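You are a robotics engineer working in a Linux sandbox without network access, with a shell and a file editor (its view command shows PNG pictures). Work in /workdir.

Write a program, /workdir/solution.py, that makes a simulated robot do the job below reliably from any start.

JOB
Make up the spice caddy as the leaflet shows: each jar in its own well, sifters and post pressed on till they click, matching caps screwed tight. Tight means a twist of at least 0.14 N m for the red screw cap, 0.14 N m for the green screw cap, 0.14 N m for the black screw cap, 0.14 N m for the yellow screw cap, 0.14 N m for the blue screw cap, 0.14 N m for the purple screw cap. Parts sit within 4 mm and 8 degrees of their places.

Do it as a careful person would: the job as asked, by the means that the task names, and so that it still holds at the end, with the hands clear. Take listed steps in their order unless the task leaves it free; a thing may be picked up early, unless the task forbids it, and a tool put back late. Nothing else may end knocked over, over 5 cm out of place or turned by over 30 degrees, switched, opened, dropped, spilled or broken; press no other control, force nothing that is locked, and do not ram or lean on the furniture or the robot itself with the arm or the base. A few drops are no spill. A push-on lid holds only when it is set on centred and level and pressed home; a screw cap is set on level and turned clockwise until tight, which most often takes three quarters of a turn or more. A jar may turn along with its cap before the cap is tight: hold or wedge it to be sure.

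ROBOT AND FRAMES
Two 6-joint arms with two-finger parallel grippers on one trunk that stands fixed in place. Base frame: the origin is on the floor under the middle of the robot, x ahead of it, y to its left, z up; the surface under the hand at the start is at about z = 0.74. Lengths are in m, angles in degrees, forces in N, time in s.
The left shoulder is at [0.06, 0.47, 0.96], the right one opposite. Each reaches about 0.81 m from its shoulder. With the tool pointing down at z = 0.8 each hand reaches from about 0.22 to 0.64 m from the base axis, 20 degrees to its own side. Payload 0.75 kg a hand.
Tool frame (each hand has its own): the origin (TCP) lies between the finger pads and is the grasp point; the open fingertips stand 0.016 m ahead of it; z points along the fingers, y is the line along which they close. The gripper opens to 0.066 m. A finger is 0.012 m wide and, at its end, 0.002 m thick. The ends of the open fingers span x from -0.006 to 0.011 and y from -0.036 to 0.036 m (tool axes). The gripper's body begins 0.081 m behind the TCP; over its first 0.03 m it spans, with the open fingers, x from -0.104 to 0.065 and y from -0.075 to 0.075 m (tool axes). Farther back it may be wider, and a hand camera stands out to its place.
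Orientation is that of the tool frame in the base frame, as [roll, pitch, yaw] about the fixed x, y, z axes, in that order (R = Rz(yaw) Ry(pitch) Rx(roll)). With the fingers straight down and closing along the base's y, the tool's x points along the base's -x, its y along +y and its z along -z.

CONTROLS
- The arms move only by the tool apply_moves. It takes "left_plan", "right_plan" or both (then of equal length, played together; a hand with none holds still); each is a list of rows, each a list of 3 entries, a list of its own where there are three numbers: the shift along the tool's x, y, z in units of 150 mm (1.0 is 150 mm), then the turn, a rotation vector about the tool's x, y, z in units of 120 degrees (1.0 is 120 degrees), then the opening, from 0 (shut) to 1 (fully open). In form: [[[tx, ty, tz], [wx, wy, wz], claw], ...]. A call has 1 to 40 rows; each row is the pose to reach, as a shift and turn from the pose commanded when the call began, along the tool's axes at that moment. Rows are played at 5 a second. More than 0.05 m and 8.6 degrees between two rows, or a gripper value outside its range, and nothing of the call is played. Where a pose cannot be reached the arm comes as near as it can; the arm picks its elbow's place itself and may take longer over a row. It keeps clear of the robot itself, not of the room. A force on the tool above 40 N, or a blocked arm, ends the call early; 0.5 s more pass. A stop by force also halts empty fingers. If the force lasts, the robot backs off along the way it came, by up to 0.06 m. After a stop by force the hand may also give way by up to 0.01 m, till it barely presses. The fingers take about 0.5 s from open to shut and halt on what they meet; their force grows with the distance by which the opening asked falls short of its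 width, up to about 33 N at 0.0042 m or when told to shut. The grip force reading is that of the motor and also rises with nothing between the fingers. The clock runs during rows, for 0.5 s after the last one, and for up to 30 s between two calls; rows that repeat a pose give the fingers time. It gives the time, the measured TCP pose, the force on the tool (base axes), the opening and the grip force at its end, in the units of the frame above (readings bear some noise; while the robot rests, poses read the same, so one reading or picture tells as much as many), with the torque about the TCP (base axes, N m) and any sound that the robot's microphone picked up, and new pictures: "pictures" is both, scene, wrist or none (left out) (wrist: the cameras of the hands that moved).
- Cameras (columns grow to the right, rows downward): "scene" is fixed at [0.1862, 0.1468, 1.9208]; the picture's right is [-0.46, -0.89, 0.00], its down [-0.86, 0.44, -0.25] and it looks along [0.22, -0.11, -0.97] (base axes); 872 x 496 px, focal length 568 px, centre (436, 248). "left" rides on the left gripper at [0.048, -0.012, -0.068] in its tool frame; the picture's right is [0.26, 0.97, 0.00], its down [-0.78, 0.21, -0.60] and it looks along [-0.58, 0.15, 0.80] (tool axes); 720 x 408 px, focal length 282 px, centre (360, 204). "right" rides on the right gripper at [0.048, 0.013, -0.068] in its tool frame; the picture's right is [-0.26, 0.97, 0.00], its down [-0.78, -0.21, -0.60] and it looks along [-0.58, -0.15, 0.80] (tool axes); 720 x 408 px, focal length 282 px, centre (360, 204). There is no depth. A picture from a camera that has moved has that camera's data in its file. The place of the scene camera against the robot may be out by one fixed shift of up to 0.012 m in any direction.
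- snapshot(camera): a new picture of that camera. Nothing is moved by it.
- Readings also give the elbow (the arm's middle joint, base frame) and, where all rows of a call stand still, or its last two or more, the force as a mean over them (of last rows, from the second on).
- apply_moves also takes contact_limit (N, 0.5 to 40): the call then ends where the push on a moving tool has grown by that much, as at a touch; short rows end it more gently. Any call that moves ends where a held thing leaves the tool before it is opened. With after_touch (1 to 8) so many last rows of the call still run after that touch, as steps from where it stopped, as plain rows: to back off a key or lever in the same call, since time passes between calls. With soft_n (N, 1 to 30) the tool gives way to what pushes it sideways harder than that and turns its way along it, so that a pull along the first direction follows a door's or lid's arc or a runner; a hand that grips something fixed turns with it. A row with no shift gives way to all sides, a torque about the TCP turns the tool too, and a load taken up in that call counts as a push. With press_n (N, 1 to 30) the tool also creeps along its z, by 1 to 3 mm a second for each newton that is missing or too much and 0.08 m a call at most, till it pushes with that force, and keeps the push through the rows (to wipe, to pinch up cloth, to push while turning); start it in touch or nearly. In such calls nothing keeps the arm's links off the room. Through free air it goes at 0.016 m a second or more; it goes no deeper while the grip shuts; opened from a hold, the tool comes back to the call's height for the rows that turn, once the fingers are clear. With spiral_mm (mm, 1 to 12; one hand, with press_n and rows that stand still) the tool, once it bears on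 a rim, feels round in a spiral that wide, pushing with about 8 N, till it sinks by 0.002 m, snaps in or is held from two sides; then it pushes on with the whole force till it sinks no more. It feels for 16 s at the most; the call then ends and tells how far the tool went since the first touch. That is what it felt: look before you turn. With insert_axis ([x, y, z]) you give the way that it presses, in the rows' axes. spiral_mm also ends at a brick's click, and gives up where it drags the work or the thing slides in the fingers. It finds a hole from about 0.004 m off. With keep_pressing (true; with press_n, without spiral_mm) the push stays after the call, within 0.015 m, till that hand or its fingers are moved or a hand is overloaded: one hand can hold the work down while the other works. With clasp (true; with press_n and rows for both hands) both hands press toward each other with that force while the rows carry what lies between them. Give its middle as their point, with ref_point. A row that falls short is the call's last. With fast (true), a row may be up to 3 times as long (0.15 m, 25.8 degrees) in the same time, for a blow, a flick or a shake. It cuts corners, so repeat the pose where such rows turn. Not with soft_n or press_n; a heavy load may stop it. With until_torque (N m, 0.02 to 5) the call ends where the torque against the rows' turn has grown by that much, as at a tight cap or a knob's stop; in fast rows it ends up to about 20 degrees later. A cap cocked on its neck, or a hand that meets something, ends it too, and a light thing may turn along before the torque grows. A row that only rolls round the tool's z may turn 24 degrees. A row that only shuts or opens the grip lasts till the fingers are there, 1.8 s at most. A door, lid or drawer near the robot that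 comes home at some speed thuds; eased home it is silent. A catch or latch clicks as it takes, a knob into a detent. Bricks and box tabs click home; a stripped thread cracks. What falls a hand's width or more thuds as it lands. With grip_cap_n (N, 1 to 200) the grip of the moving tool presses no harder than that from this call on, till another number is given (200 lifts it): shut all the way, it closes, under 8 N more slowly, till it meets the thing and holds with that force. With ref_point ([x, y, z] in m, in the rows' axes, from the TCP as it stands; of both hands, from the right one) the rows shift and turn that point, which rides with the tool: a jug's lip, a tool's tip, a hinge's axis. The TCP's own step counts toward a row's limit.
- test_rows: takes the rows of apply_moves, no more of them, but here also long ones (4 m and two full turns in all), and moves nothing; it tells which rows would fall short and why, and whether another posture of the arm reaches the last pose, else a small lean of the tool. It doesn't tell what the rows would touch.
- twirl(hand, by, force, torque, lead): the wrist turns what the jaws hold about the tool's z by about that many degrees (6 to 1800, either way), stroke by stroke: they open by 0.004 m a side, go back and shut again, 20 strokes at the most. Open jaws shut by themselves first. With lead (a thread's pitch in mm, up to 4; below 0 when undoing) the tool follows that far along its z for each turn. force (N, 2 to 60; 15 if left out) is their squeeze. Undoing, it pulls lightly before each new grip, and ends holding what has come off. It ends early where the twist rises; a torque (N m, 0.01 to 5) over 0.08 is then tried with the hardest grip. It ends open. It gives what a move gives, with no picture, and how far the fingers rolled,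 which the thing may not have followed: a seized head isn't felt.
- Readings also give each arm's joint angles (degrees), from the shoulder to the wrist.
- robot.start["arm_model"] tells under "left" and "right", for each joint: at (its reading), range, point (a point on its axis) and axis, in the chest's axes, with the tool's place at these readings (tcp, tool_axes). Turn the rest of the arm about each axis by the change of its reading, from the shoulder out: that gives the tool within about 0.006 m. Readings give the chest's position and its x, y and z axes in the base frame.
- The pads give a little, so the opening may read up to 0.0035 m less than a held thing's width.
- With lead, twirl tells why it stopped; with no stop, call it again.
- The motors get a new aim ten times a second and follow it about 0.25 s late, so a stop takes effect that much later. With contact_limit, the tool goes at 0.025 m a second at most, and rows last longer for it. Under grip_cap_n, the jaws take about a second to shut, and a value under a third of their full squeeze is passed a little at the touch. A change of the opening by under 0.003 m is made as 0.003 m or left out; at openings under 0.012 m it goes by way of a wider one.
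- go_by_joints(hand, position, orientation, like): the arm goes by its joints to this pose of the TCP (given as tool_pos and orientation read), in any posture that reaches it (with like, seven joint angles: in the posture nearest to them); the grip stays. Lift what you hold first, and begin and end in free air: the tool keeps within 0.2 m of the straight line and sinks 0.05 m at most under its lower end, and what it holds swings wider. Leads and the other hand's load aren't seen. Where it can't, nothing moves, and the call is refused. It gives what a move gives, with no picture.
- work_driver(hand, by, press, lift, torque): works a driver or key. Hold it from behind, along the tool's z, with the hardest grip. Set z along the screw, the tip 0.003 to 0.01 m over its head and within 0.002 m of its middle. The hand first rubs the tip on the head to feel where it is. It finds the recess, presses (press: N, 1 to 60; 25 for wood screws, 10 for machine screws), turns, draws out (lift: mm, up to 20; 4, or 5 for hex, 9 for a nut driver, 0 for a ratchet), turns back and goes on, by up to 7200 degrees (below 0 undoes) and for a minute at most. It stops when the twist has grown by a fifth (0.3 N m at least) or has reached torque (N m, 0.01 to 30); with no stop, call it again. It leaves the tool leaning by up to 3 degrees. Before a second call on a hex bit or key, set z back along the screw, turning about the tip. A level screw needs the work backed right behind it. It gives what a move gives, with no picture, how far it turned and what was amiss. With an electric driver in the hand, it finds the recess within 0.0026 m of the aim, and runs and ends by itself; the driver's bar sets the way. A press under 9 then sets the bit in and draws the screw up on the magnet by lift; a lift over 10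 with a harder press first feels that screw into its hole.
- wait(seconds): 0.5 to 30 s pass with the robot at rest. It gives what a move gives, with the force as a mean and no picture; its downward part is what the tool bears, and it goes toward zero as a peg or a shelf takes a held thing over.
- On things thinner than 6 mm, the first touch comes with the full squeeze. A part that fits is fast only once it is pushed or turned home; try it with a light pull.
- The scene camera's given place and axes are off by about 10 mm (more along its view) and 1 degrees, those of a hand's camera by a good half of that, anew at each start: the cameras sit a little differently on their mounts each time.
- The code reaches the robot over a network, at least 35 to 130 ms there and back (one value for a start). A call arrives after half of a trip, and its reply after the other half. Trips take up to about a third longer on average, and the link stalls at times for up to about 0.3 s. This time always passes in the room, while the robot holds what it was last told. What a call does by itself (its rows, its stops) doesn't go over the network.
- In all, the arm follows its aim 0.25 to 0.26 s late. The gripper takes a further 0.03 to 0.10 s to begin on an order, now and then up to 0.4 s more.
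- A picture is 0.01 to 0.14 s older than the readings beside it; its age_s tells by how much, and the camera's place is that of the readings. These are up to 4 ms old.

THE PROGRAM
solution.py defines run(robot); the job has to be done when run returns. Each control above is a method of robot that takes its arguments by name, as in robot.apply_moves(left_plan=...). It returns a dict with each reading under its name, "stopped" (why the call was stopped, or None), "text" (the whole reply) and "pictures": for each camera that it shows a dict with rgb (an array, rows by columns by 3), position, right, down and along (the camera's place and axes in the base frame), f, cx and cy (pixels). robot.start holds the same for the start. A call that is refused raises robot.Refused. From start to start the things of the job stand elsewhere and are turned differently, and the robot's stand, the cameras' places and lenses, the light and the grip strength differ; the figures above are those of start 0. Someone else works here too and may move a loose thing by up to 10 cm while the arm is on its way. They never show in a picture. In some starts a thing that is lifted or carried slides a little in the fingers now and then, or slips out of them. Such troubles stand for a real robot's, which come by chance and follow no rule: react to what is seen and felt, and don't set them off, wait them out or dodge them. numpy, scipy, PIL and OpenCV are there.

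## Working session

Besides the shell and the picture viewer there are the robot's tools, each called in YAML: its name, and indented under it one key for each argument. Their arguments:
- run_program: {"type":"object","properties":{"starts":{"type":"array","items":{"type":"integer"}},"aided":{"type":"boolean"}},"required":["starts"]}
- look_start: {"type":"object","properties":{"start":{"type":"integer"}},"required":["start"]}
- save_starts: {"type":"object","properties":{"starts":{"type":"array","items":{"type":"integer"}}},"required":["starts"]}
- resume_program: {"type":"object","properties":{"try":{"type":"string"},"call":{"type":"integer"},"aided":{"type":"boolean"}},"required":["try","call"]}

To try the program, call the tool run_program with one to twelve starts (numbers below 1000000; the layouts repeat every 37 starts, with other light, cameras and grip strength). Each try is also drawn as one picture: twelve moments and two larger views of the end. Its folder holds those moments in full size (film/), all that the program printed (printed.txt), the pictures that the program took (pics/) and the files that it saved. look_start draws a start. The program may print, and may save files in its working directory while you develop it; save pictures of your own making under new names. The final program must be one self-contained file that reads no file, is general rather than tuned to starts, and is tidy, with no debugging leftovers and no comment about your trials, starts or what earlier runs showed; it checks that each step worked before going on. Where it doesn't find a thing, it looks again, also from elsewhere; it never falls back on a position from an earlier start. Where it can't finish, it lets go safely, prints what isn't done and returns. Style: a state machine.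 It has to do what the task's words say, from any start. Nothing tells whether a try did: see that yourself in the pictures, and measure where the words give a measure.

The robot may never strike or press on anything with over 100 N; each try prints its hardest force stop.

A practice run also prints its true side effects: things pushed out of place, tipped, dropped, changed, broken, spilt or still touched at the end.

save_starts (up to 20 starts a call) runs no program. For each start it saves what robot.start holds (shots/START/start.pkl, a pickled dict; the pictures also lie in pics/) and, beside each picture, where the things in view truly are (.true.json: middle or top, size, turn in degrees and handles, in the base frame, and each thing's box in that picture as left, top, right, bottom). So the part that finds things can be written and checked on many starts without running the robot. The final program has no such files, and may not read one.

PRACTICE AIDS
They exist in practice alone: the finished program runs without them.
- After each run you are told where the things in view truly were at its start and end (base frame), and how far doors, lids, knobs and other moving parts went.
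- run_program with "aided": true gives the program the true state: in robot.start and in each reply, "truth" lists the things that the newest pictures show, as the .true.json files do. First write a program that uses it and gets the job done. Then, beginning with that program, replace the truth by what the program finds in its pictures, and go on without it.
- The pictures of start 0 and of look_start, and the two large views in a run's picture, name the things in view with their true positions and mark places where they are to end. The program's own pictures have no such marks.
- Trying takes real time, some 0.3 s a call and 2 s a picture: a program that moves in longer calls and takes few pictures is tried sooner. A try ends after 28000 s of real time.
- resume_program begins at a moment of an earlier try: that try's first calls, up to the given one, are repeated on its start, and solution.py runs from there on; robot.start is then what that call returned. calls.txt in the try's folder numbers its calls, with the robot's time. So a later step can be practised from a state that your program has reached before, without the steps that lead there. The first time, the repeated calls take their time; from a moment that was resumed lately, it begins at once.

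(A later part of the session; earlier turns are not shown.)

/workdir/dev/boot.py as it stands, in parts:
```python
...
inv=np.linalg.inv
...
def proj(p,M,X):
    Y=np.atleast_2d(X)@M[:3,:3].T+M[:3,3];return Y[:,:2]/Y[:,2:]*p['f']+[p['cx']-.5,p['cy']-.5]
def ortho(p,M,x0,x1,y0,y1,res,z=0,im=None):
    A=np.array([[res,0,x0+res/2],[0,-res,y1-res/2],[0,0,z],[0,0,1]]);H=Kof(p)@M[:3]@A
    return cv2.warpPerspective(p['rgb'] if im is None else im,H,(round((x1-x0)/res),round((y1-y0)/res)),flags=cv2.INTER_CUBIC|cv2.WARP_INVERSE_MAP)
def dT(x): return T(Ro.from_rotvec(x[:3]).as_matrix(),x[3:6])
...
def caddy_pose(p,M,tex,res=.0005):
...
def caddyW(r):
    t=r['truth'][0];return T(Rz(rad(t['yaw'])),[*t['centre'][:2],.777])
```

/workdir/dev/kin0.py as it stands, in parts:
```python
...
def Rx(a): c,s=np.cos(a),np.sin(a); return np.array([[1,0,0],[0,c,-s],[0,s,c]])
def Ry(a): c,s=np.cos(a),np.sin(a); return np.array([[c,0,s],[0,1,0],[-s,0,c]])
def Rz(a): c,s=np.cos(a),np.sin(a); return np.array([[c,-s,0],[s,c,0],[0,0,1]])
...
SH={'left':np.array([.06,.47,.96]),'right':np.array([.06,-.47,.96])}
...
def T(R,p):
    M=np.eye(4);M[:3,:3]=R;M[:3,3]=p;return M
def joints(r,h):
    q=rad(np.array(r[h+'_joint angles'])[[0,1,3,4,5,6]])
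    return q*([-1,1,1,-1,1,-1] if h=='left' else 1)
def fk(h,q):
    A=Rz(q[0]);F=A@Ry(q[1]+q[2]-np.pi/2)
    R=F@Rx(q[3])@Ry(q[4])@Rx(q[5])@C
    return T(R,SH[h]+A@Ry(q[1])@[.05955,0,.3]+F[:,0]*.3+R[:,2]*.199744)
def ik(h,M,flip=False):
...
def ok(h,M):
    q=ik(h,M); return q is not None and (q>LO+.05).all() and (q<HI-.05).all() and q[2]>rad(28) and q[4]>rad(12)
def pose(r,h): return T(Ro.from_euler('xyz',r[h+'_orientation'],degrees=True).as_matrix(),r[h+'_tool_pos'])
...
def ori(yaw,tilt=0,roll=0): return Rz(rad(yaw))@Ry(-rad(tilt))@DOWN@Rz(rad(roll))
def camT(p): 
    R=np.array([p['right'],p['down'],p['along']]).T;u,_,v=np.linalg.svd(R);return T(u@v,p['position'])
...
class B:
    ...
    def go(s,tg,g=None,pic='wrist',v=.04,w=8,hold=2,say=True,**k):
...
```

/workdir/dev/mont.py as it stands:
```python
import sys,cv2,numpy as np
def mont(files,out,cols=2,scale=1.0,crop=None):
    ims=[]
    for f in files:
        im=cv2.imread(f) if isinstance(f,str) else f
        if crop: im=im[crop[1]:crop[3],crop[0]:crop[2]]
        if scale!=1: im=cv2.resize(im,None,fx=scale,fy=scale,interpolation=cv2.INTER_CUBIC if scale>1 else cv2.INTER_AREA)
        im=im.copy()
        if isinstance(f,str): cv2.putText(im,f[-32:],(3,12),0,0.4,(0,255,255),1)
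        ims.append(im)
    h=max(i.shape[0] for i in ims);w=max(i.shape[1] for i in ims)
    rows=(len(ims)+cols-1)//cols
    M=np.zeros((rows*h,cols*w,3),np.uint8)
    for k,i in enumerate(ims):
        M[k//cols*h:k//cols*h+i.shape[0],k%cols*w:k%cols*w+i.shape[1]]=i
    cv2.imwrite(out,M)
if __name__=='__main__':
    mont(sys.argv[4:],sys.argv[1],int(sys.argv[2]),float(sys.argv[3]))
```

View /workdir/v/a.png

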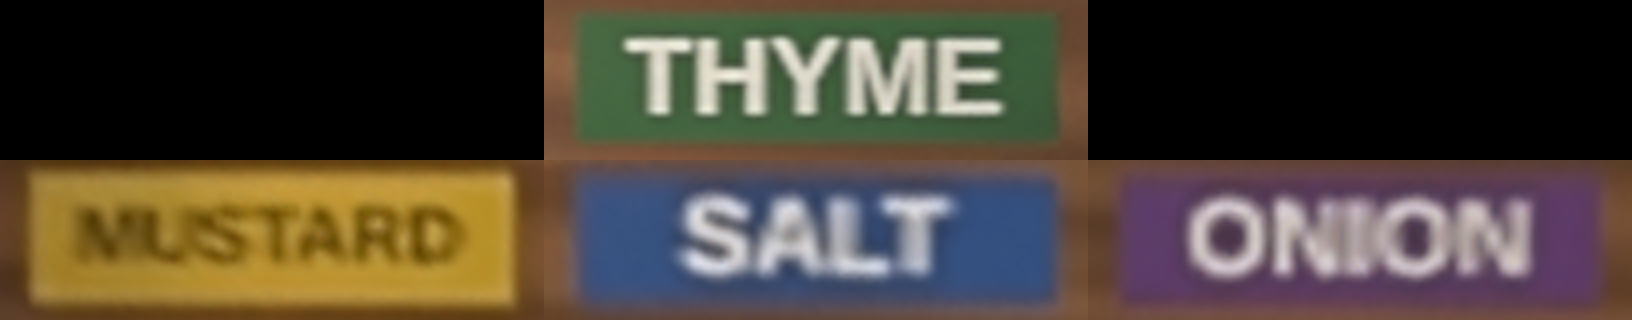

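```bash
cd /workdir; sed -i 's|for a,c in zip(acc,cut(p,M)): a.append(c/c.mean())|for a,c,t in zip(acc,cut(p,M),tex):\n                if c.min()>0 and (t is None or np.corrcoef(c.ravel(),t.ravel())[0,1]>.85): a.append(c/c.mean())|' dev/g2.py; python3 dev/g2.py | head -2
cat > dev/g3.py <<'E'
from boot import *
np.set_printoptions(suppress=True,linewidth=200)
V=pickle.load(open('dev/views.pkl','rb'))
def frames(h,q):
    A=Rz(q[0]);U=A@Ry(q[1]);F=A@Ry(q[1]+q[2]-np.pi/2);F2=F@Rx(q[3]);G=F2@Ry(q[4]);R=G@Rx(q[5])@C
    E=SH[h]+U@[.05955,0,.3];Wp=E+F[:,0]*.3;P=Wp+R[:,2]*.199744
    ax=np.array([[0,0,1],A[:,1],A[:,1],F[:,0],F2[:,1],G[:,0]]);pt=np.array([SH[h],SH[h],E,Wp,Wp,Wp])
    ms=[(1,.79,SH[h]+U@[.02,0,.226]),(2,.32,E+F[:,0]*.105),(3,.41,E+F[:,0]*.251),(4,.115,Wp+G@[.047,0,.01]),(5,.25,Wp+G@[.11,0,.01]),(5,.6,P+R@[-.025,0,-.09])]
    tq=np.array([sum(ax[j]@np.cross(c-pt[j],[0,0,-9.81*m]) for k,m,c in ms if k>=j) for j in range(6)])
    return ax,pt,tq
for s in(17,6,19):
  L=pickle.load(open(f'runs/004_start{s}/log.pkl','rb'))
  for h in SH:
    vs=[v for v in V if v['s']==s and v['h']==h and v['i']>0]
    for v in vs:
        v['q']=ik(h,v['tool']);v['tq']=frames(h,v['q'])[2];v['X']=inv(fk(h,v['q']))@v['cam'];v['dir']=np.tanh((v['q']-joints(L[v['i']-1],h))/.02)
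    out=[]
    for name,use in(('off+cam+W',[0,1,2]),('+sag',[0,1,2,3]),('+sag+back',[0,1,2,3,4]),('+sag+dir',[0,1,2,3,5]),('+sag+scale',[0,1,2,3,6]),('+sag+f',[0,1,2,3,7]),('all',range(8))):
        sig=np.array([[.05]*6,[.02]*3+[.006]*3,[.01]*3+[.003]*3,[.01]*3+[.05]*3,[.02]*6,[.02]*6,[.03]*6,[.02]*6])*np.isin(range(8),use)[:,None]
        def res(x):
            P=x.reshape(8,6)*sig;o=[x*.1]
            for v in vs:
                q=v['q']+P[0]+P[3]*v['tq']+P[4]*np.tanh(v['tq']/.02)+P[5]*v['dir']+P[6]*v['q']
                M=inv(fk(h,q)@v['X']@dT(P[1]))@v['W']@dT(P[2])
                o.append((proj(dict(f=281.9*(1+P[7,0]),cx=360+P[7,1]*100,cy=204+P[7,2]*100),M,v['XU'][0])-v['XU'][1]).ravel())
            return np.concatenate(o)
        r=least_squares(res,np.zeros(48),max_nfev=8);P=r.x.reshape(8,6)*sig
        out.append('%s %.2f'%(name,r.fun[48:].std()))
    print(s,h,len(vs),out)
    for n,k in zip('off cam W sag back dir scale f'.split(),range(8)): print('   ',n,(P[k]*(57.3 if k in(0,3,4,5) else [57.3]*3+[1000]*3 if k<3 else 100)).round(2))
E
python3 dev/g3.py
```

```text
98 0.045108125592428994
127 0.037719470935509355
17 left 20 ['off+cam+W 0.13', '+sag 0.13', '+sag+back 0.12', '+sag+dir 0.12', '+sag+scale 0.12', '+sag+f 0.12', 'all 0.10']
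    off [-0.74 -0.39  0.89  2.33  0.14 -1.06]
    cam [-0.08  1.16 -0.52 -2.09 -1.51  0.28]
    W [ 0.19 -0.26 -0.21 -2.81 -1.51  2.62]
    sag [ 0.    0.02 -0.18 -0.01  0.   -2.5 ]
    back [ 0.   -0.06  0.14 -0.01  0.02  0.06]
    dir [ 0.   -0.01  0.   -0.    0.01  0.01]
    scale [ 0.17 -0.11 -0.05  0.37 -0.03  0.12]
    f [ 0.07  0.31 -0.54  0.    0.    0.  ]
17 right 21 ['off+cam+W 0.12', '+sag 0.10', '+sag+back 0.10', '+sag+dir 0.10', '+sag+scale 0.10', '+sag+f 0.10', 'all 0.09']
    off [ 1.69 -1.01  0.59 -4.3  -1.62  3.01]
    cam [  0.34   1.38  -1.55  -2.73  -5.29 -10.1 ]
    W [ 0.42 -0.08  0.27 -1.15  3.19  4.15]
    sag [ 0.    0.05 -0.08  0.08 -0.03  0.83]
    back [ 0.   -0.16  0.09 -0.   -0.27 -0.04]
    dir [ 0.    0.    0.    0.01  0.   -0.01]
    scale [ 0.29 -0.08  0.07 -0.21  0.    0.07]
    f [0.02 0.23 0.24 0.   0.   0.  ]
6 left 20 ['off+cam+W 0.16', '+sag 0.15', '+sag+back 0.15', '+sag+dir 0.14', '+sag+scale 0.13', '+sag+f 0.15', 'all 0.12']
    off [-0.22  0.24 -0.55  1.21 -0.22  5.32]
    cam [ 0.37  1.96 -3.   -4.32  1.03 -0.17]
    W [-0.15 -0.02  0.06 -2.17 -2.3  -4.4 ]
    sag [-0.   -0.02  0.08  0.38 -0.06 -2.01]
    back [-0.    0.03 -0.09 -0.01  0.13  0.03]
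    dir [-0.01 -0.   -0.01 -0.01 -0.01  0.  ]
    scale [0.32 0.46 0.38 0.54 0.35 0.11]
    f [ 0.04  0.07 -0.29  0.    0.    0.  ]
6 right 20 ['off+cam+W 0.18', '+sag 0.17', '+sag+back 0.16', '+sag+dir 0.16', '+sag+scale 0.16', '+sag+f 0.17', 'all 0.15']
    off [ 1.44 -0.5  -0.08 -3.84 -1.38 -0.98]
    cam [-0.16  1.43 -1.24 -5.41 -1.81  2.69]
    W [0.21 0.01 0.21 0.02 0.83 3.34]
    sag [-0.   -0.    0.06  0.08  0.01 -1.54]
    back [ 0.   -0.08 -0.01  0.02 -0.22  0.04]
    dir [-0.    0.    0.01  0.    0.01  0.01]
    scale [0.22 0.34 0.18 0.2  0.16 0.08]
    f [0.02 0.28 0.2  0.   0.   0.  ]
19 left 22 ['off+cam+W 0.16', '+sag 0.15', '+sag+back 0.14', '+sag+dir 0.13', '+sag+scale 0.13', '+sag+f 0.15', 'all 0.11']
    off [-1.05 -0.63  0.39  2.54 -1.35 -4.52]
    cam [ 0.2  -0.66  2.21 -4.01  0.61 10.28]
    W [ 0.32 -0.26  0.3   2.28  1.6   2.78]
    sag [-0.    0.02 -0.03 -0.    0.12 -0.65]
    back [-0.   -0.1   0.06  0.02 -0.23 -0.  ]
    dir [-0.    0.01  0.01 -0.01  0.   -0.01]
    scale [0.15 0.07 0.14 0.23 0.29 0.1 ]
    f [ 0.02 -0.09 -0.15  0.    0.    0.  ]
19 right 22 ['off+cam+W 0.16', '+sag 0.15', '+sag+back 0.15', '+sag+dir 0.13', '+sag+scale 0.14', '+sag+f 0.15', 'all 0.11']
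    off [-0.4   1.24 -1.92  0.4   1.28 -4.24]
    cam [-0.47  0.53 -0.08  4.34 -0.55  7.97]
    W [ 0.12 -0.27  0.26  1.58 -0.68 -2.  ]
    sag [ 0.   -0.17  0.31  0.27 -0.02 -0.88]
    back [ 0.    0.2  -0.31  0.    0.2   0.06]
    dir [-0.01 -0.    0.   -0.    0.02 -0.02]
    scale [ 0.11  1.47  0.39  0.19  0.23 -0.06]
    f [0.15 0.25 0.45 0.   0.   0.  ]
```

```bash
cd /workdir
cat >> dev/kin0.py <<'E'
def mount(robot,h): return np.linalg.inv(pose(robot.start,h))@camT(robot.start['pictures'][h])
def lerp(A,B,f): return T(A[:3,:3]@Ro.from_rotvec(f*Ro.from_matrix(A[:3,:3].T@B[:3,:3]).as_rotvec()).as_matrix(),A[:3,3]*(1-f)+B[:3,3]*f)
def views(b,h,c,n,rng,dist=(.19,.33),zmin=.9,xmax=.6,ymax=.52,tilt=(-25,35),yaw=50,roll=60,az=None,pic='wrist'):
    X=mount(b.r,h);c=np.array(c);k=0
    if az is None: az=np.degrees(np.arctan2(*(c-SH[h])[1::-1]))
    for _ in range(20000):
        R=ori(az+rng.uniform(-yaw,yaw),rng.uniform(*tilt),rng.uniform(-roll,roll))
        p=c+rng.normal(0,.01,3)-R@(X[:3,:3]@[0.08 if h=='left' else -.08,-.3,1]*rng.uniform(*dist)+X[:3,3]);M=T(R,p)
        if not ok(h,M) or p[2]<zmin or p[0]>xmax or p[1]>ymax or p[0]<.24: continue
        if abs(ik(h,M)[5]-ik(h,b.cmd[h])[5])>2.6 or not all(ok(h,lerp(b.cmd[h],M,f)) for f in np.linspace(0,1,9)[1:]): continue
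        b.go({h:M},pic=pic,say=False);k+=1
        if b.last['stopped']: print(b.last['stopped'])
        if k==n: break
E
cat > solution.py <<'E'
import sys; sys.path.insert(0,'/workdir/dev')
from kin0 import *
import pickle
def run(robot):
    b=B(robot); rng=np.random.default_rng(1);tr=robot.start['truth']
    cad=np.array(tr[0]['centre']);marks={}
    def mark(n): marks[n]=len(b.log)
    park={'left':T(ori(0),[.36,.42,1.05]),'right':T(ori(0),[.36,-.42,1.05])}
    b.go(park,pic='both',say=False)
    for h in SH:
        views(b,h,cad,16,rng,xmax=cad[0]+.03,roll=110)
        b.go({h:park[h]},pic='none',say=False)
    mark('fing')
    for g in (1,.75,.5,.25,0,1): b.go({'left':T(ori(-30,30),[.55,.15,.98]),'right':T(ori(0,-10),[.38,-.25,.86])},g=g,hold=5,say=False)
    mark('mutual')
    b.go({'left':T(ori(0),[.40,.1,.98]),'right':T(ori(70,30),[.36,-.14,1.08])},say=False)
    for r in(45,90,-45,-90): b.go({'left':T(ori(0,0,r),[.40,.1,.98]),'right':b.cmd['right']},say=False)
    b.go({'left':T(ori(0),[.40,.1,.98]),'right':T(ori(70,55),[.36,-.14,1.10])},say=False)
    for r in(45,90,-45,-90): b.go({'left':T(ori(0,0,r),[.40,.1,.98]),'right':b.cmd['right']},say=False)
    b.go(park,pic='none',say=False)
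    mark('sill')
    views(b,'left',[.45,.66,.88],8,rng,dist=(.25,.4),zmin=.93,ymax=.48,tilt=(10,55),yaw=35,roll=20,az=75)
    mark('post')
    views(b,'left',[.40,.46,.77],8,rng,dist=(.17,.25),zmin=.9,tilt=(-35,10))
    mark('jar')
    for t in tr[2:7]: views(b,'left',t['centre'],3,rng,dist=(.14,.2),zmin=.895)
    mark('caps')
    for t in tr[7:16]: views(b,'right',t['centre'],2,rng,dist=(.11,.16),zmin=.82,xmax=.7)
    mark('leaf')
    b.go(park,pic='none',say=False)
    views(b,'left',[.75,.1,.85],4,rng,dist=(.35,.5),zmin=.93,tilt=(10,45))
    views(b,'right',[.75,.1,.85],3,rng,dist=(.35,.5),zmin=.93,tilt=(10,45))
    pickle.dump(b.log,open('log.pkl','wb'));print(marks)
E
```

```text
(no output)
```

run_program:
  starts: [0,37,74]
  aided: true

```text
start 0: the program ran to its end; ended at 281 s after 109 calls; force stops 0; side effects: none; picture: runs/005_start0/film.png
truly, at the start (base frame, m): spice caddy middle [0.503, 0.112, 0.769], turned -90.0 degrees; square paprika jar middle [0.363, 0.625, 0.762], turned 84.0 degrees; square thyme jar middle [0.312, 0.464, 0.802], turned 17.0 degrees; square pepper jar middle [0.442, 0.569, 0.792], turned 6.0 degrees; square mustard jar middle [0.488, 0.479, 0.802], turned -80.0 degrees; square salt jar middle [0.441, 0.376, 0.802], turned -108.0 degrees; square onion jar middle [0.318, 0.257, 0.792], turned -70.0 degrees; sifter middle [0.325, -0.055, 0.746], turned 95.0 degrees; red screw cap middle [0.542, -0.257, 0.763], turned 178.0 degrees; sifter middle [0.297, 0.061, 0.746], turned -105.0 degrees; green screw cap middle [0.434, -0.387, 0.753], turned -63.0 degrees; sifter middle [0.336, -0.4, 0.746], turned -151.0 degrees; black screw cap middle [0.552, -0.416, 0.753], turned -33.0 degrees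; sifter middle [0.713, -0.25, 0.746], turned -161.0 degrees; yellow screw cap middle [0.496, -0.319, 0.763], turned -90.0 degrees; sifter middle [0.316, -0.163, 0.756], turned -152.0 degrees
truly, at the end (base frame, m): spice caddy middle [0.503, 0.112, 0.769], turned -90.0 degrees; square paprika jar middle [0.363, 0.625, 0.762], turned 84.0 degrees; square thyme jar middle [0.312, 0.464, 0.802], turned 17.0 degrees; square pepper jar middle [0.442, 0.569, 0.792], turned 6.0 degrees; square mustard jar middle [0.488, 0.479, 0.802], turned -80.0 degrees; square onion jar middle [0.318, 0.257, 0.792], turned -70.0 degrees; sifter middle [0.325, -0.055, 0.746], turned 95.0 degrees; red screw cap middle [0.542, -0.257, 0.763], turned 178.0 degrees; sifter middle [0.297, 0.061, 0.746], turned -105.0 degrees; green screw cap middle [0.434, -0.387, 0.753], turned -63.0 degrees; sifter middle [0.336, -0.4, 0.746], turned -151.0 degrees; black screw cap middle [0.552, -0.416, 0.753], turned -33.0 degrees; sifter middle [0.713, -0.25, 0.746], turned -161.0 degrees; yellow screw cap middle [0.496, -0.319, 0.763], turned -90.0 degrees; sifter middle [0.316, -0.163, 0.756], turned -152.0 degrees; blue screw cap middle [0.368, -0.207, 0.763], turned 104.0 degrees
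{'fing': 36, 'mutual': 42, 'sill': 53, 'post': 61, 'jar': 69, 'caps': 84, 'leaf': 102}

start 37: the program ran to its end; ended at 273 s after 109 calls; force stops 0; side effects: none; picture: runs/005_start37/film.png
truly, at the start (base frame, m): spice caddy middle [0.503, 0.112, 0.769], turned -90.0 degrees; square paprika jar middle [0.363, 0.625, 0.762], turned 84.0 degrees; square thyme jar middle [0.312, 0.464, 0.802], turned 17.0 degrees; square pepper jar middle [0.442, 0.569, 0.792], turned 6.0 degrees; square mustard jar middle [0.488, 0.479, 0.802], turned -80.0 degrees; square salt jar middle [0.441, 0.376, 0.802], turned -108.0 degrees; square onion jar middle [0.318, 0.257, 0.792], turned -70.0 degrees; sifter middle [0.325, -0.055, 0.746], turned 95.0 degrees; red screw cap middle [0.542, -0.257, 0.763], turned 178.0 degrees; sifter middle [0.297, 0.061, 0.746], turned -105.0 degrees; green screw cap middle [0.434, -0.387, 0.753], turned -63.0 degrees; sifter middle [0.336, -0.399, 0.746], turned -151.0 degrees; black screw cap middle [0.552, -0.416, 0.753], turned -33.0 degrees; sifter middle [0.713, -0.249, 0.746], turned -161.0 degrees; yellow screw cap middle [0.496, -0.319, 0.763], turned -90.0 degrees; sifter middle [0.316, -0.163, 0.756], turned -152.0 degrees
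truly, at the end (base frame, m): spice caddy middle [0.503, 0.112, 0.769], turned -90.0 degrees; square paprika jar middle [0.363, 0.625, 0.762], turned 84.0 degrees; square pepper jar middle [0.442, 0.569, 0.792], turned 6.0 degrees; square mustard jar middle [0.488, 0.479, 0.802], turned -80.0 degrees; square onion jar middle [0.318, 0.257, 0.792], turned -70.0 degrees; sifter middle [0.325, -0.055, 0.746], turned 95.0 degrees; red screw cap middle [0.542, -0.257, 0.763], turned 178.0 degrees; sifter middle [0.297, 0.061, 0.746], turned -105.0 degrees; green screw cap middle [0.434, -0.387, 0.753], turned -63.0 degrees; sifter middle [0.336, -0.399, 0.746], turned -151.0 degrees; black screw cap middle [0.552, -0.416, 0.753], turned -33.0 degrees; sifter middle [0.713, -0.249, 0.746], turned -161.0 degrees; yellow screw cap middle [0.496, -0.319, 0.763], turned -90.0 degrees; sifter middle [0.316, -0.163, 0.756], turned -152.0 degrees; blue screw cap middle [0.463, -0.179, 0.763], turned 103.0 degrees; sifter middle [0.535, -0.156, 0.756], turned -74.0 degrees
{'fing': 36, 'mutual': 42, 'sill': 53, 'post': 61, 'jar': 69, 'caps': 84, 'leaf': 102}

start 74: the program ran to its end; ended at 282 s after 109 calls; force stops 0; side effects: none; picture: runs/005_start74/film.png
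truly, at the start (base frame, m): spice caddy middle [0.503, 0.112, 0.769], turned -90.0 degrees; square paprika jar middle [0.363, 0.625, 0.762], turned 84.0 degrees; square thyme jar middle [0.312, 0.464, 0.802], turned 17.0 degrees; square pepper jar middle [0.442, 0.569, 0.792], turned 6.0 degrees; square mustard jar middle [0.488, 0.479, 0.802], turned -80.0 degrees; square salt jar middle [0.441, 0.376, 0.802], turned -108.0 degrees; square onion jar middle [0.318, 0.257, 0.792], turned -70.0 degrees; sifter middle [0.325, -0.055, 0.746], turned 95.0 degrees; red screw cap middle [0.542, -0.257, 0.763], turned 178.0 degrees; sifter middle [0.297, 0.061, 0.746], turned -105.0 degrees; green screw cap middle [0.434, -0.387, 0.753], turned -63.0 degrees; sifter middle [0.336, -0.399, 0.746], turned -151.0 degrees; black screw cap middle [0.552, -0.416, 0.753], turned -33.0 degrees; sifter middle [0.713, -0.249, 0.746], turned -161.0 degrees; yellow screw cap middle [0.496, -0.319, 0.763], turned -90.0 degrees; sifter middle [0.316, -0.163, 0.756], turned -152.0 degrees
truly, at the end (base frame, m): spice caddy middle [0.503, 0.112, 0.769], turned -90.0 degrees; square paprika jar middle [0.363, 0.625, 0.762], turned 84.0 degrees; square thyme jar middle [0.312, 0.464, 0.802], turned 17.0 degrees; square pepper jar middle [0.442, 0.569, 0.792], turned 6.0 degrees; square mustard jar middle [0.488, 0.479, 0.802], turned -80.0 degrees; square salt jar middle [0.441, 0.376, 0.802], turned -108.0 degrees; square onion jar middle [0.318, 0.257, 0.792], turned -70.0 degrees; sifter middle [0.325, -0.055, 0.746], turned 95.0 degrees; red screw cap middle [0.542, -0.257, 0.763], turned 178.0 degrees; sifter middle [0.297, 0.061, 0.746], turned -105.0 degrees; green screw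 cap middle [0.434, -0.387, 0.753], turned -63.0 degrees; sifter middle [0.336, -0.399, 0.746], turned -151.0 degrees; black screw cap middle [0.552, -0.416, 0.753], turned -33.0 degrees; sifter middle [0.713, -0.249, 0.746], turned -161.0 degrees; yellow screw cap middle [0.496, -0.319, 0.763], turned -90.0 degrees; sifter middle [0.316, -0.163, 0.756], turned -152.0 degrees
{'fing': 36, 'mutual': 42, 'sill': 53, 'post': 61, 'jar': 69, 'caps': 84, 'leaf': 102}
```

```bash
cd /workdir; cat > dev/cal0.py <<'E'
from boot import *
np.set_printoptions(suppress=True,linewidth=200)
TEX=pickle.load(open('/workdir/dev/tex.pkl','rb'))
def calib(L,W,upto=999):
    vs=[];X={h:inv(pose(L[0],h))@camT(L[0]['pictures'][h]) for h in SH}
    for r in L[1:upto]:
        for h in SH:
            if h not in r['pictures']: continue
            p=r['pictures'][h];M,n,e,XU=caddy_pose(p,inv(camT(p))@W,TEX)
            if n>=6 and e<.3: vs.append((h,ik(h,pose(r,h)),XU,p))
    sig=np.array([[.02,.015,.02,.05,.03,.05],[.015]*3+[.006]*3]*2+[[.002,.002,.005,.0005,.0005,.004]])
    def res(x):
        P=x.reshape(5,6)*sig;o=[x*.3]
        for h,q,XU,p in vs:
            k=2*(h=='right');o.append((proj(p,inv(fk(h,q+P[k])@X[h]@dT(P[k+1]))@W@dT(P[4]),XU[0])-XU[1]).ravel())
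        return np.concatenate(o)
    r=least_squares(res,np.zeros(30),max_nfev=10);P=r.x.reshape(5,6)*sig
    return {h:(P[k],X[h]@dT(P[k+1])) for h,k in(('left',0),('right',2))},W@dT(P[4]),r.fun[30:].std()
def true_tool(c,r,h): return fk(h,ik(h,pose(r,h))+c[h][0])
if __name__=='__main__':
  V={}
  for s in(0,37,74):
    L=pickle.load(open(f'runs/005_start{s}/log.pkl','rb'));c,W,e=calib(L,caddyW(L[0]),36);print(s,e,W[:3,3])
    for h in SH: print(np.degrees(c[h][0]).round(2),c[h][1][:3,3].round(4))
    for i,r in enumerate(L):
        for h in SH:
            if h in r['pictures']: 
                V[s,i,h[0]]=dict(r['pictures'][h],T=true_tool(c,r,h)@c[h][1],X=c[h][1],tool={a[0]:true_tool(c,r,a) for a in SH},w=r[h+'_width'],truth=r['truth'])
  pickle.dump(V,open('dev/V5.pkl','wb'))
E
python3 dev/cal0.py; cat > dev/show.py <<'E'
from cal0 import *
from mont import mont
V=pickle.load(open('/workdir/dev/V5.pkl','rb'))
def im(k,gam=.7):
    a=(255*(V[k]['rgb'][...,::-1]/255)**gam).astype('u1').copy();cv2.putText(a,str(k),(3,14),0,.5,(0,255,255));return a
def tri(obs,fr=None):
    A=np.zeros((3,3));b=np.zeros(3);R=[]
    for k,(u,v) in obs.items():
        p=V[k];M=p['T'] if fr is None else inv(fr(p))@p['T'];d=M[:3,:3]@[(u-360)/p['f'],(v-204)/p['f'],1];d/=np.linalg.norm(d);P=np.eye(3)-np.outer(d,d);A+=P;b+=P@M[:3,3];R.append((P,M[:3,3]))
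    x=np.linalg.solve(A,b);return x.round(4),np.round([np.linalg.norm(P@(x-o))*1000 for P,o in R],1)
E
cd dev; python3 -c "
from show import *
mont([im((74,i,'r')) for i in (42,43,44,46,47,49)]+[im((74,i,'l')) for i in (53,55,57,59)],'../v/a.png',2,1)
"
```

```text
0 0.21712221997334105 [0.50355852 0.10764554 0.77377325]
[-0.45  0.67 -0.45 -0.35 -0.89  0.65] [ 0.0529 -0.0178 -0.0686]
[ 1.02  0.8  -0.35 -4.51  0.5   3.24] [ 0.0451  0.0176 -0.0607]
37 0.23675388978762435 [0.5036443  0.10806461 0.77448045]
[-0.42  0.7  -0.55 -0.37 -0.83  0.4 ] [ 0.0541 -0.0138 -0.0761]
[ 1.04  0.76 -0.42 -4.53  0.57  3.05] [ 0.0424  0.0165 -0.0592]
74 0.21157178445800567 [0.5029061  0.10844882 0.77306149]
[-0.44  0.9  -0.57 -0.36 -0.8   1.01] [ 0.0527 -0.0114 -0.0745]
[ 1.09  0.86 -0.37 -4.5   0.48  3.37] [ 0.0511  0.0123 -0.0675]
```

View /workdir/v/a.png

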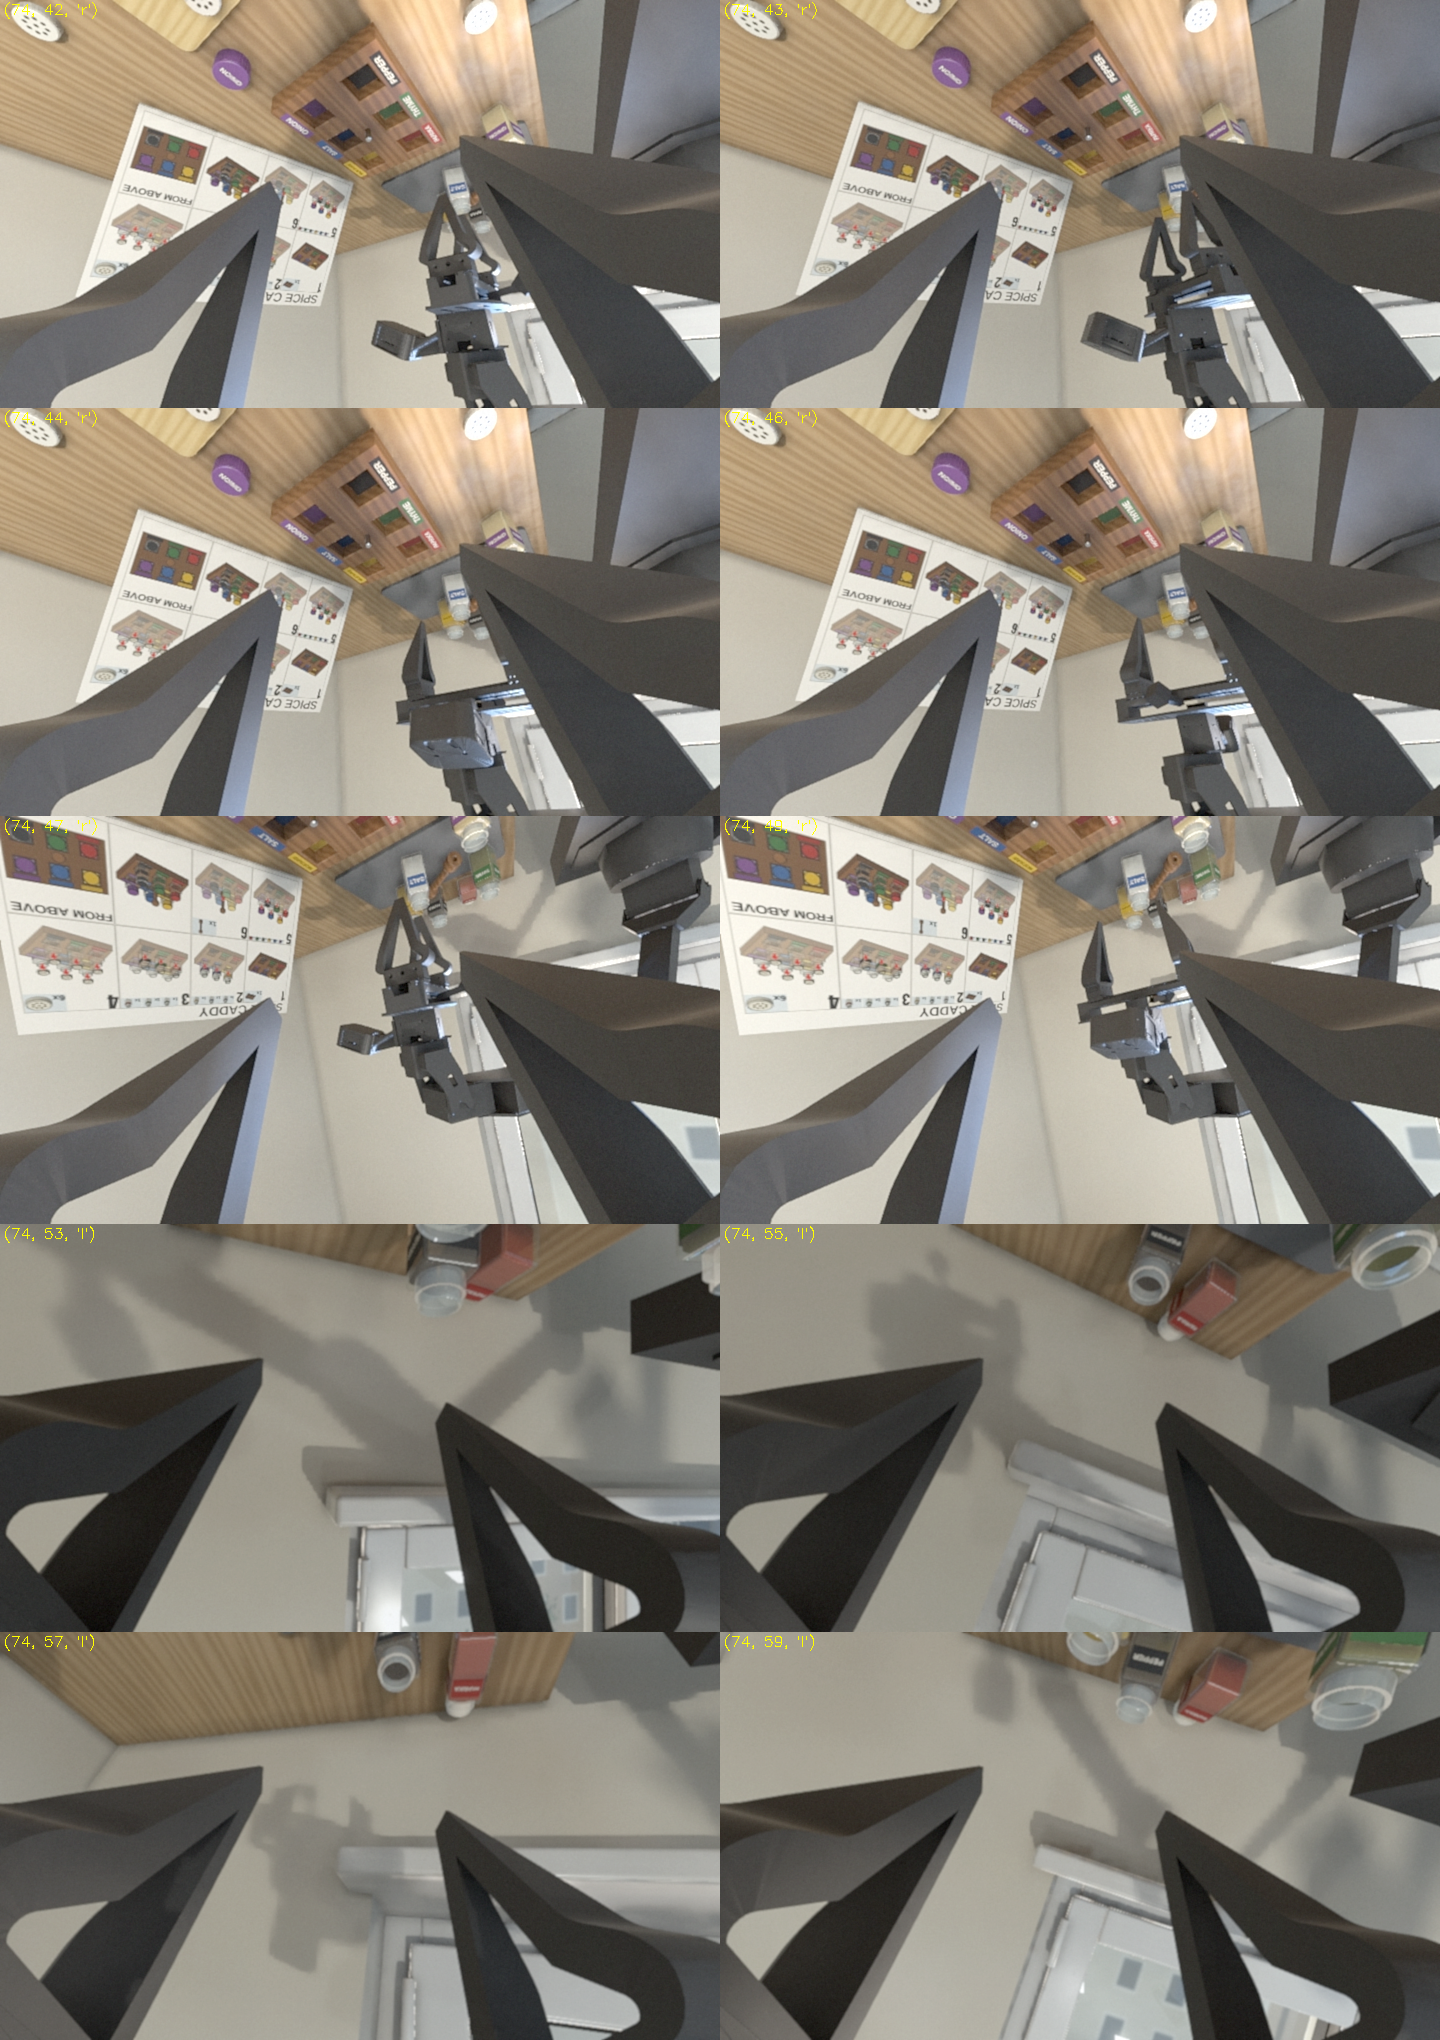

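```bash
cd /workdir/dev; python3 -c "
from show import *
k=lambda i:(74,i,'l')
print('sill front lower end',tri({k(53):(337,1496-1224),k(55):(1018-720,1441-1224),k(57):(340,1848-1632),k(59):(1040-720,1845-1632)}))
print('sill front upper end',tri({k(53):(337,1523-1224),k(55):(1008-720,1465-1224),k(57):(339,1877-1632),k(59):(1033-720,1869-1632)}))
print('table corner',tri({k(53):(520,1300-1224),k(55):(1232-720,1359-1224),k(57):(549,1699-1632),k(59):(1268-720,1731-1632)}))
def onz(k,u,v,z=.74):
    p=V[k];M=p['T'];d=M[:3,:3]@[(u-360)/p['f'],(v-204)/p['f'],1];return (M[:3,3]+d*(z-M[2,3])/d[2]).round(3)
print(onz(k(57),118,1746-1632),onz(k(57),549,1699-1632),onz(k(57),300,1727-1632))
def side(key,ax,c):
    p=V[key];M=inv(p['T'])@p['tool']['l']
    A=T(np.array([[1,0,0],[0,0,1],[0,-1,0.]]) if ax=='y' else np.array([[0,0,-1],[1,0,0],[0,-1,0.]]),[0,c,0] if ax=='y' else [c,0,0])
    o=ortho(p,M@A,-.14,.14,-.03,.25,.0005,im=im(key))
    for g in range(-14,15,2): cv2.line(o,(280+g*20,0),(280+g*20,560),(0,200,0));cv2.putText(o,str(g),(280+g*20,10),0,.4,(0,0,255))
    for g in range(-2,25,2): cv2.line(o,(0,500-g*20),(560,500-g*20),(0,200,0));cv2.putText(o,str(-g),(0,500-g*20),0,.4,(0,0,255))
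    print(key,inv(M)[:3,3].round(3));return o
mont([side((74,42,'r'),'y',0),side((74,42,'r'),'y',-.05),side((74,47,'r'),'y',-.095),side((74,44,'r'),'x',0),side((74,46,'r'),'x',0.02),side((74,49,'r'),'x',-.09)],'../v/a.png',3)
"
```

```text
sill front lower end (array([0.5054, 0.6417, 1.0001]), array([0.6, 2. , 1.4, 1.3]))
sill front upper end (array([0.5041, 0.6454, 1.0284]), array([2.5, 3.4, 1. , 4.3]))
table corner (array([0.2477, 0.6907, 0.7364]), array([0.8, 1.8, 1.5, 2.9]))
[1.035 0.68  0.74 ] [0.251 0.688 0.74 ] [0.63  0.686 0.74 ]
(74, 42, 'r') [ 0.066 -0.309 -0.124]
(74, 42, 'r') [ 0.066 -0.309 -0.124]
(74, 47, 'r') [ 0.077 -0.309 -0.11 ]
(74, 44, 'r') [-0.307 -0.071 -0.124]
(74, 46, 'r') [ 0.307  0.068 -0.125]
(74, 49, 'r') [-0.309 -0.078 -0.108]
```

View /workdir/v/a.png

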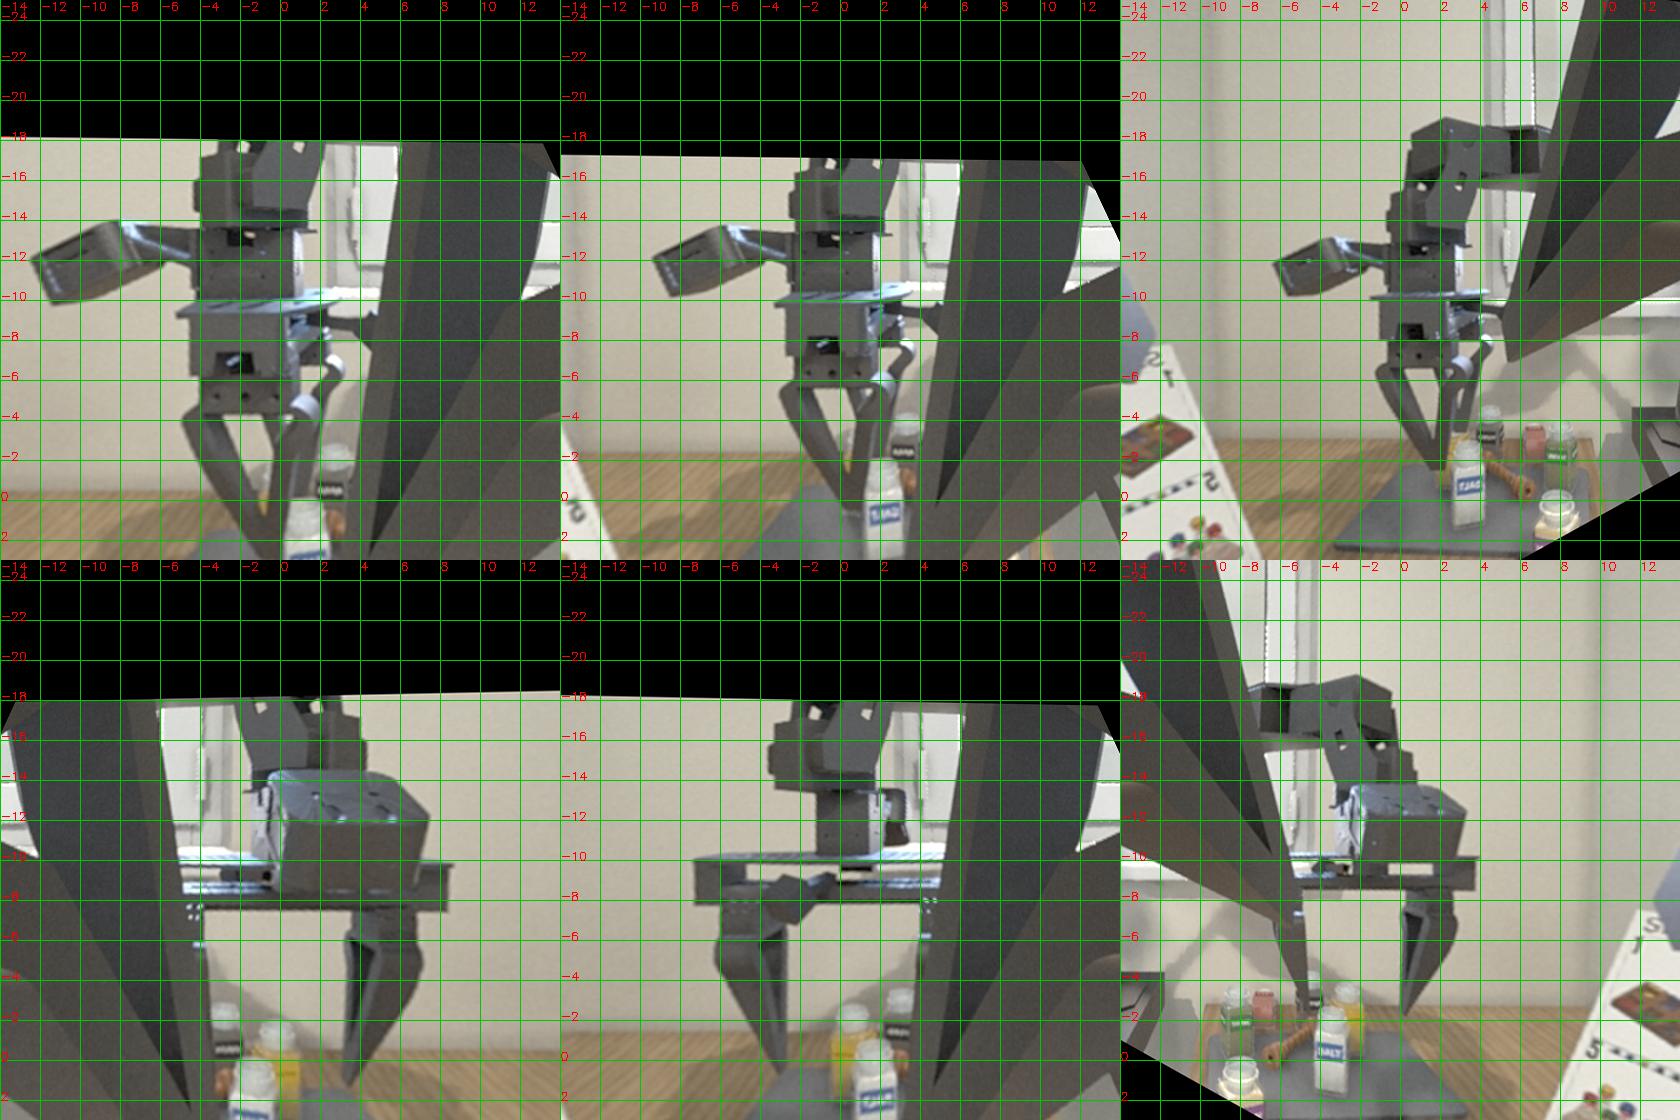

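```bash
cd /workdir
cd dev; cat > plot.py <<'E'
import numpy as np,cv2
def scat(x,y,c=None,title='',w=440,h=300,line=False):
    im=np.full((h,w,3),255,np.uint8);x=np.asarray(x,float);y=np.asarray(y,float)
    x0,x1,y0,y1=x.min(),x.max()+1e-9,y.min(),y.max()+1e-9
    P=lambda a,b:(int(40+(a-x0)/(x1-x0)*(w-50)),int(h-20-(b-y0)/(y1-y0)*(h-40)))
    for a in np.linspace(x0,x1,5): cv2.putText(im,'%.3g'%a,(P(a,y0)[0]-15,h-5),0,.35,0)
    for b in np.linspace(y0,y1,5): cv2.putText(im,'%.3g'%b,(0,P(x0,b)[1]),0,.35,0)
    cv2.line(im,P(x0,0),P(x1,0),(200,200,200));cv2.line(im,P(0,y0),P(0,y1),(200,200,200))
    for i in range(len(x)):
        k=.5 if c is None else float(np.clip(c[i],0,1));cv2.circle(im,P(x[i],y[i]),2,(255*(1-k),100*(1-abs(2*k-1)),255*k),-1)
        if line and i: cv2.line(im,P(x[i-1],y[i-1]),P(x[i],y[i]),(150,150,150))
    cv2.putText(im,title,(45,12),0,.45,0);return im
E
cat > g4.py <<'E'
from boot import *
from plot import scat
from mont import mont
import glob
src=open('g3.py').read();exec(src[src.index('def frames'):src.index('for s in')])
D=[]
for f in glob.glob('../runs/00[45]*/log.pkl'):
    L=pickle.load(open(f,'rb'))
    for a,r in zip(L,L[1:]):
        for h in SH:
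            if h+'_cmd' in r and ok(h,r[h+'_cmd']):
                q=ik(h,pose(r,h));D.append((np.degrees(q-ik(h,r[h+'_cmd'])),np.degrees(q-joints(a,h)),frames(h,q)[2]))
D=np.array(D)
mont([scat(np.clip(D[:,1,j],-30,30),np.clip(D[:,0,j],-2,2),None,f'err{j} vs move') for j in range(6)]+[scat(D[:,2,j],np.clip(D[:,0,j],-2,2),.5+D[:,1,j]/10,f'err{j} vs tq') for j in (1,2,4)],'../v/a.png',3)
E
python3 g4.py
```

```text
(no output)
```

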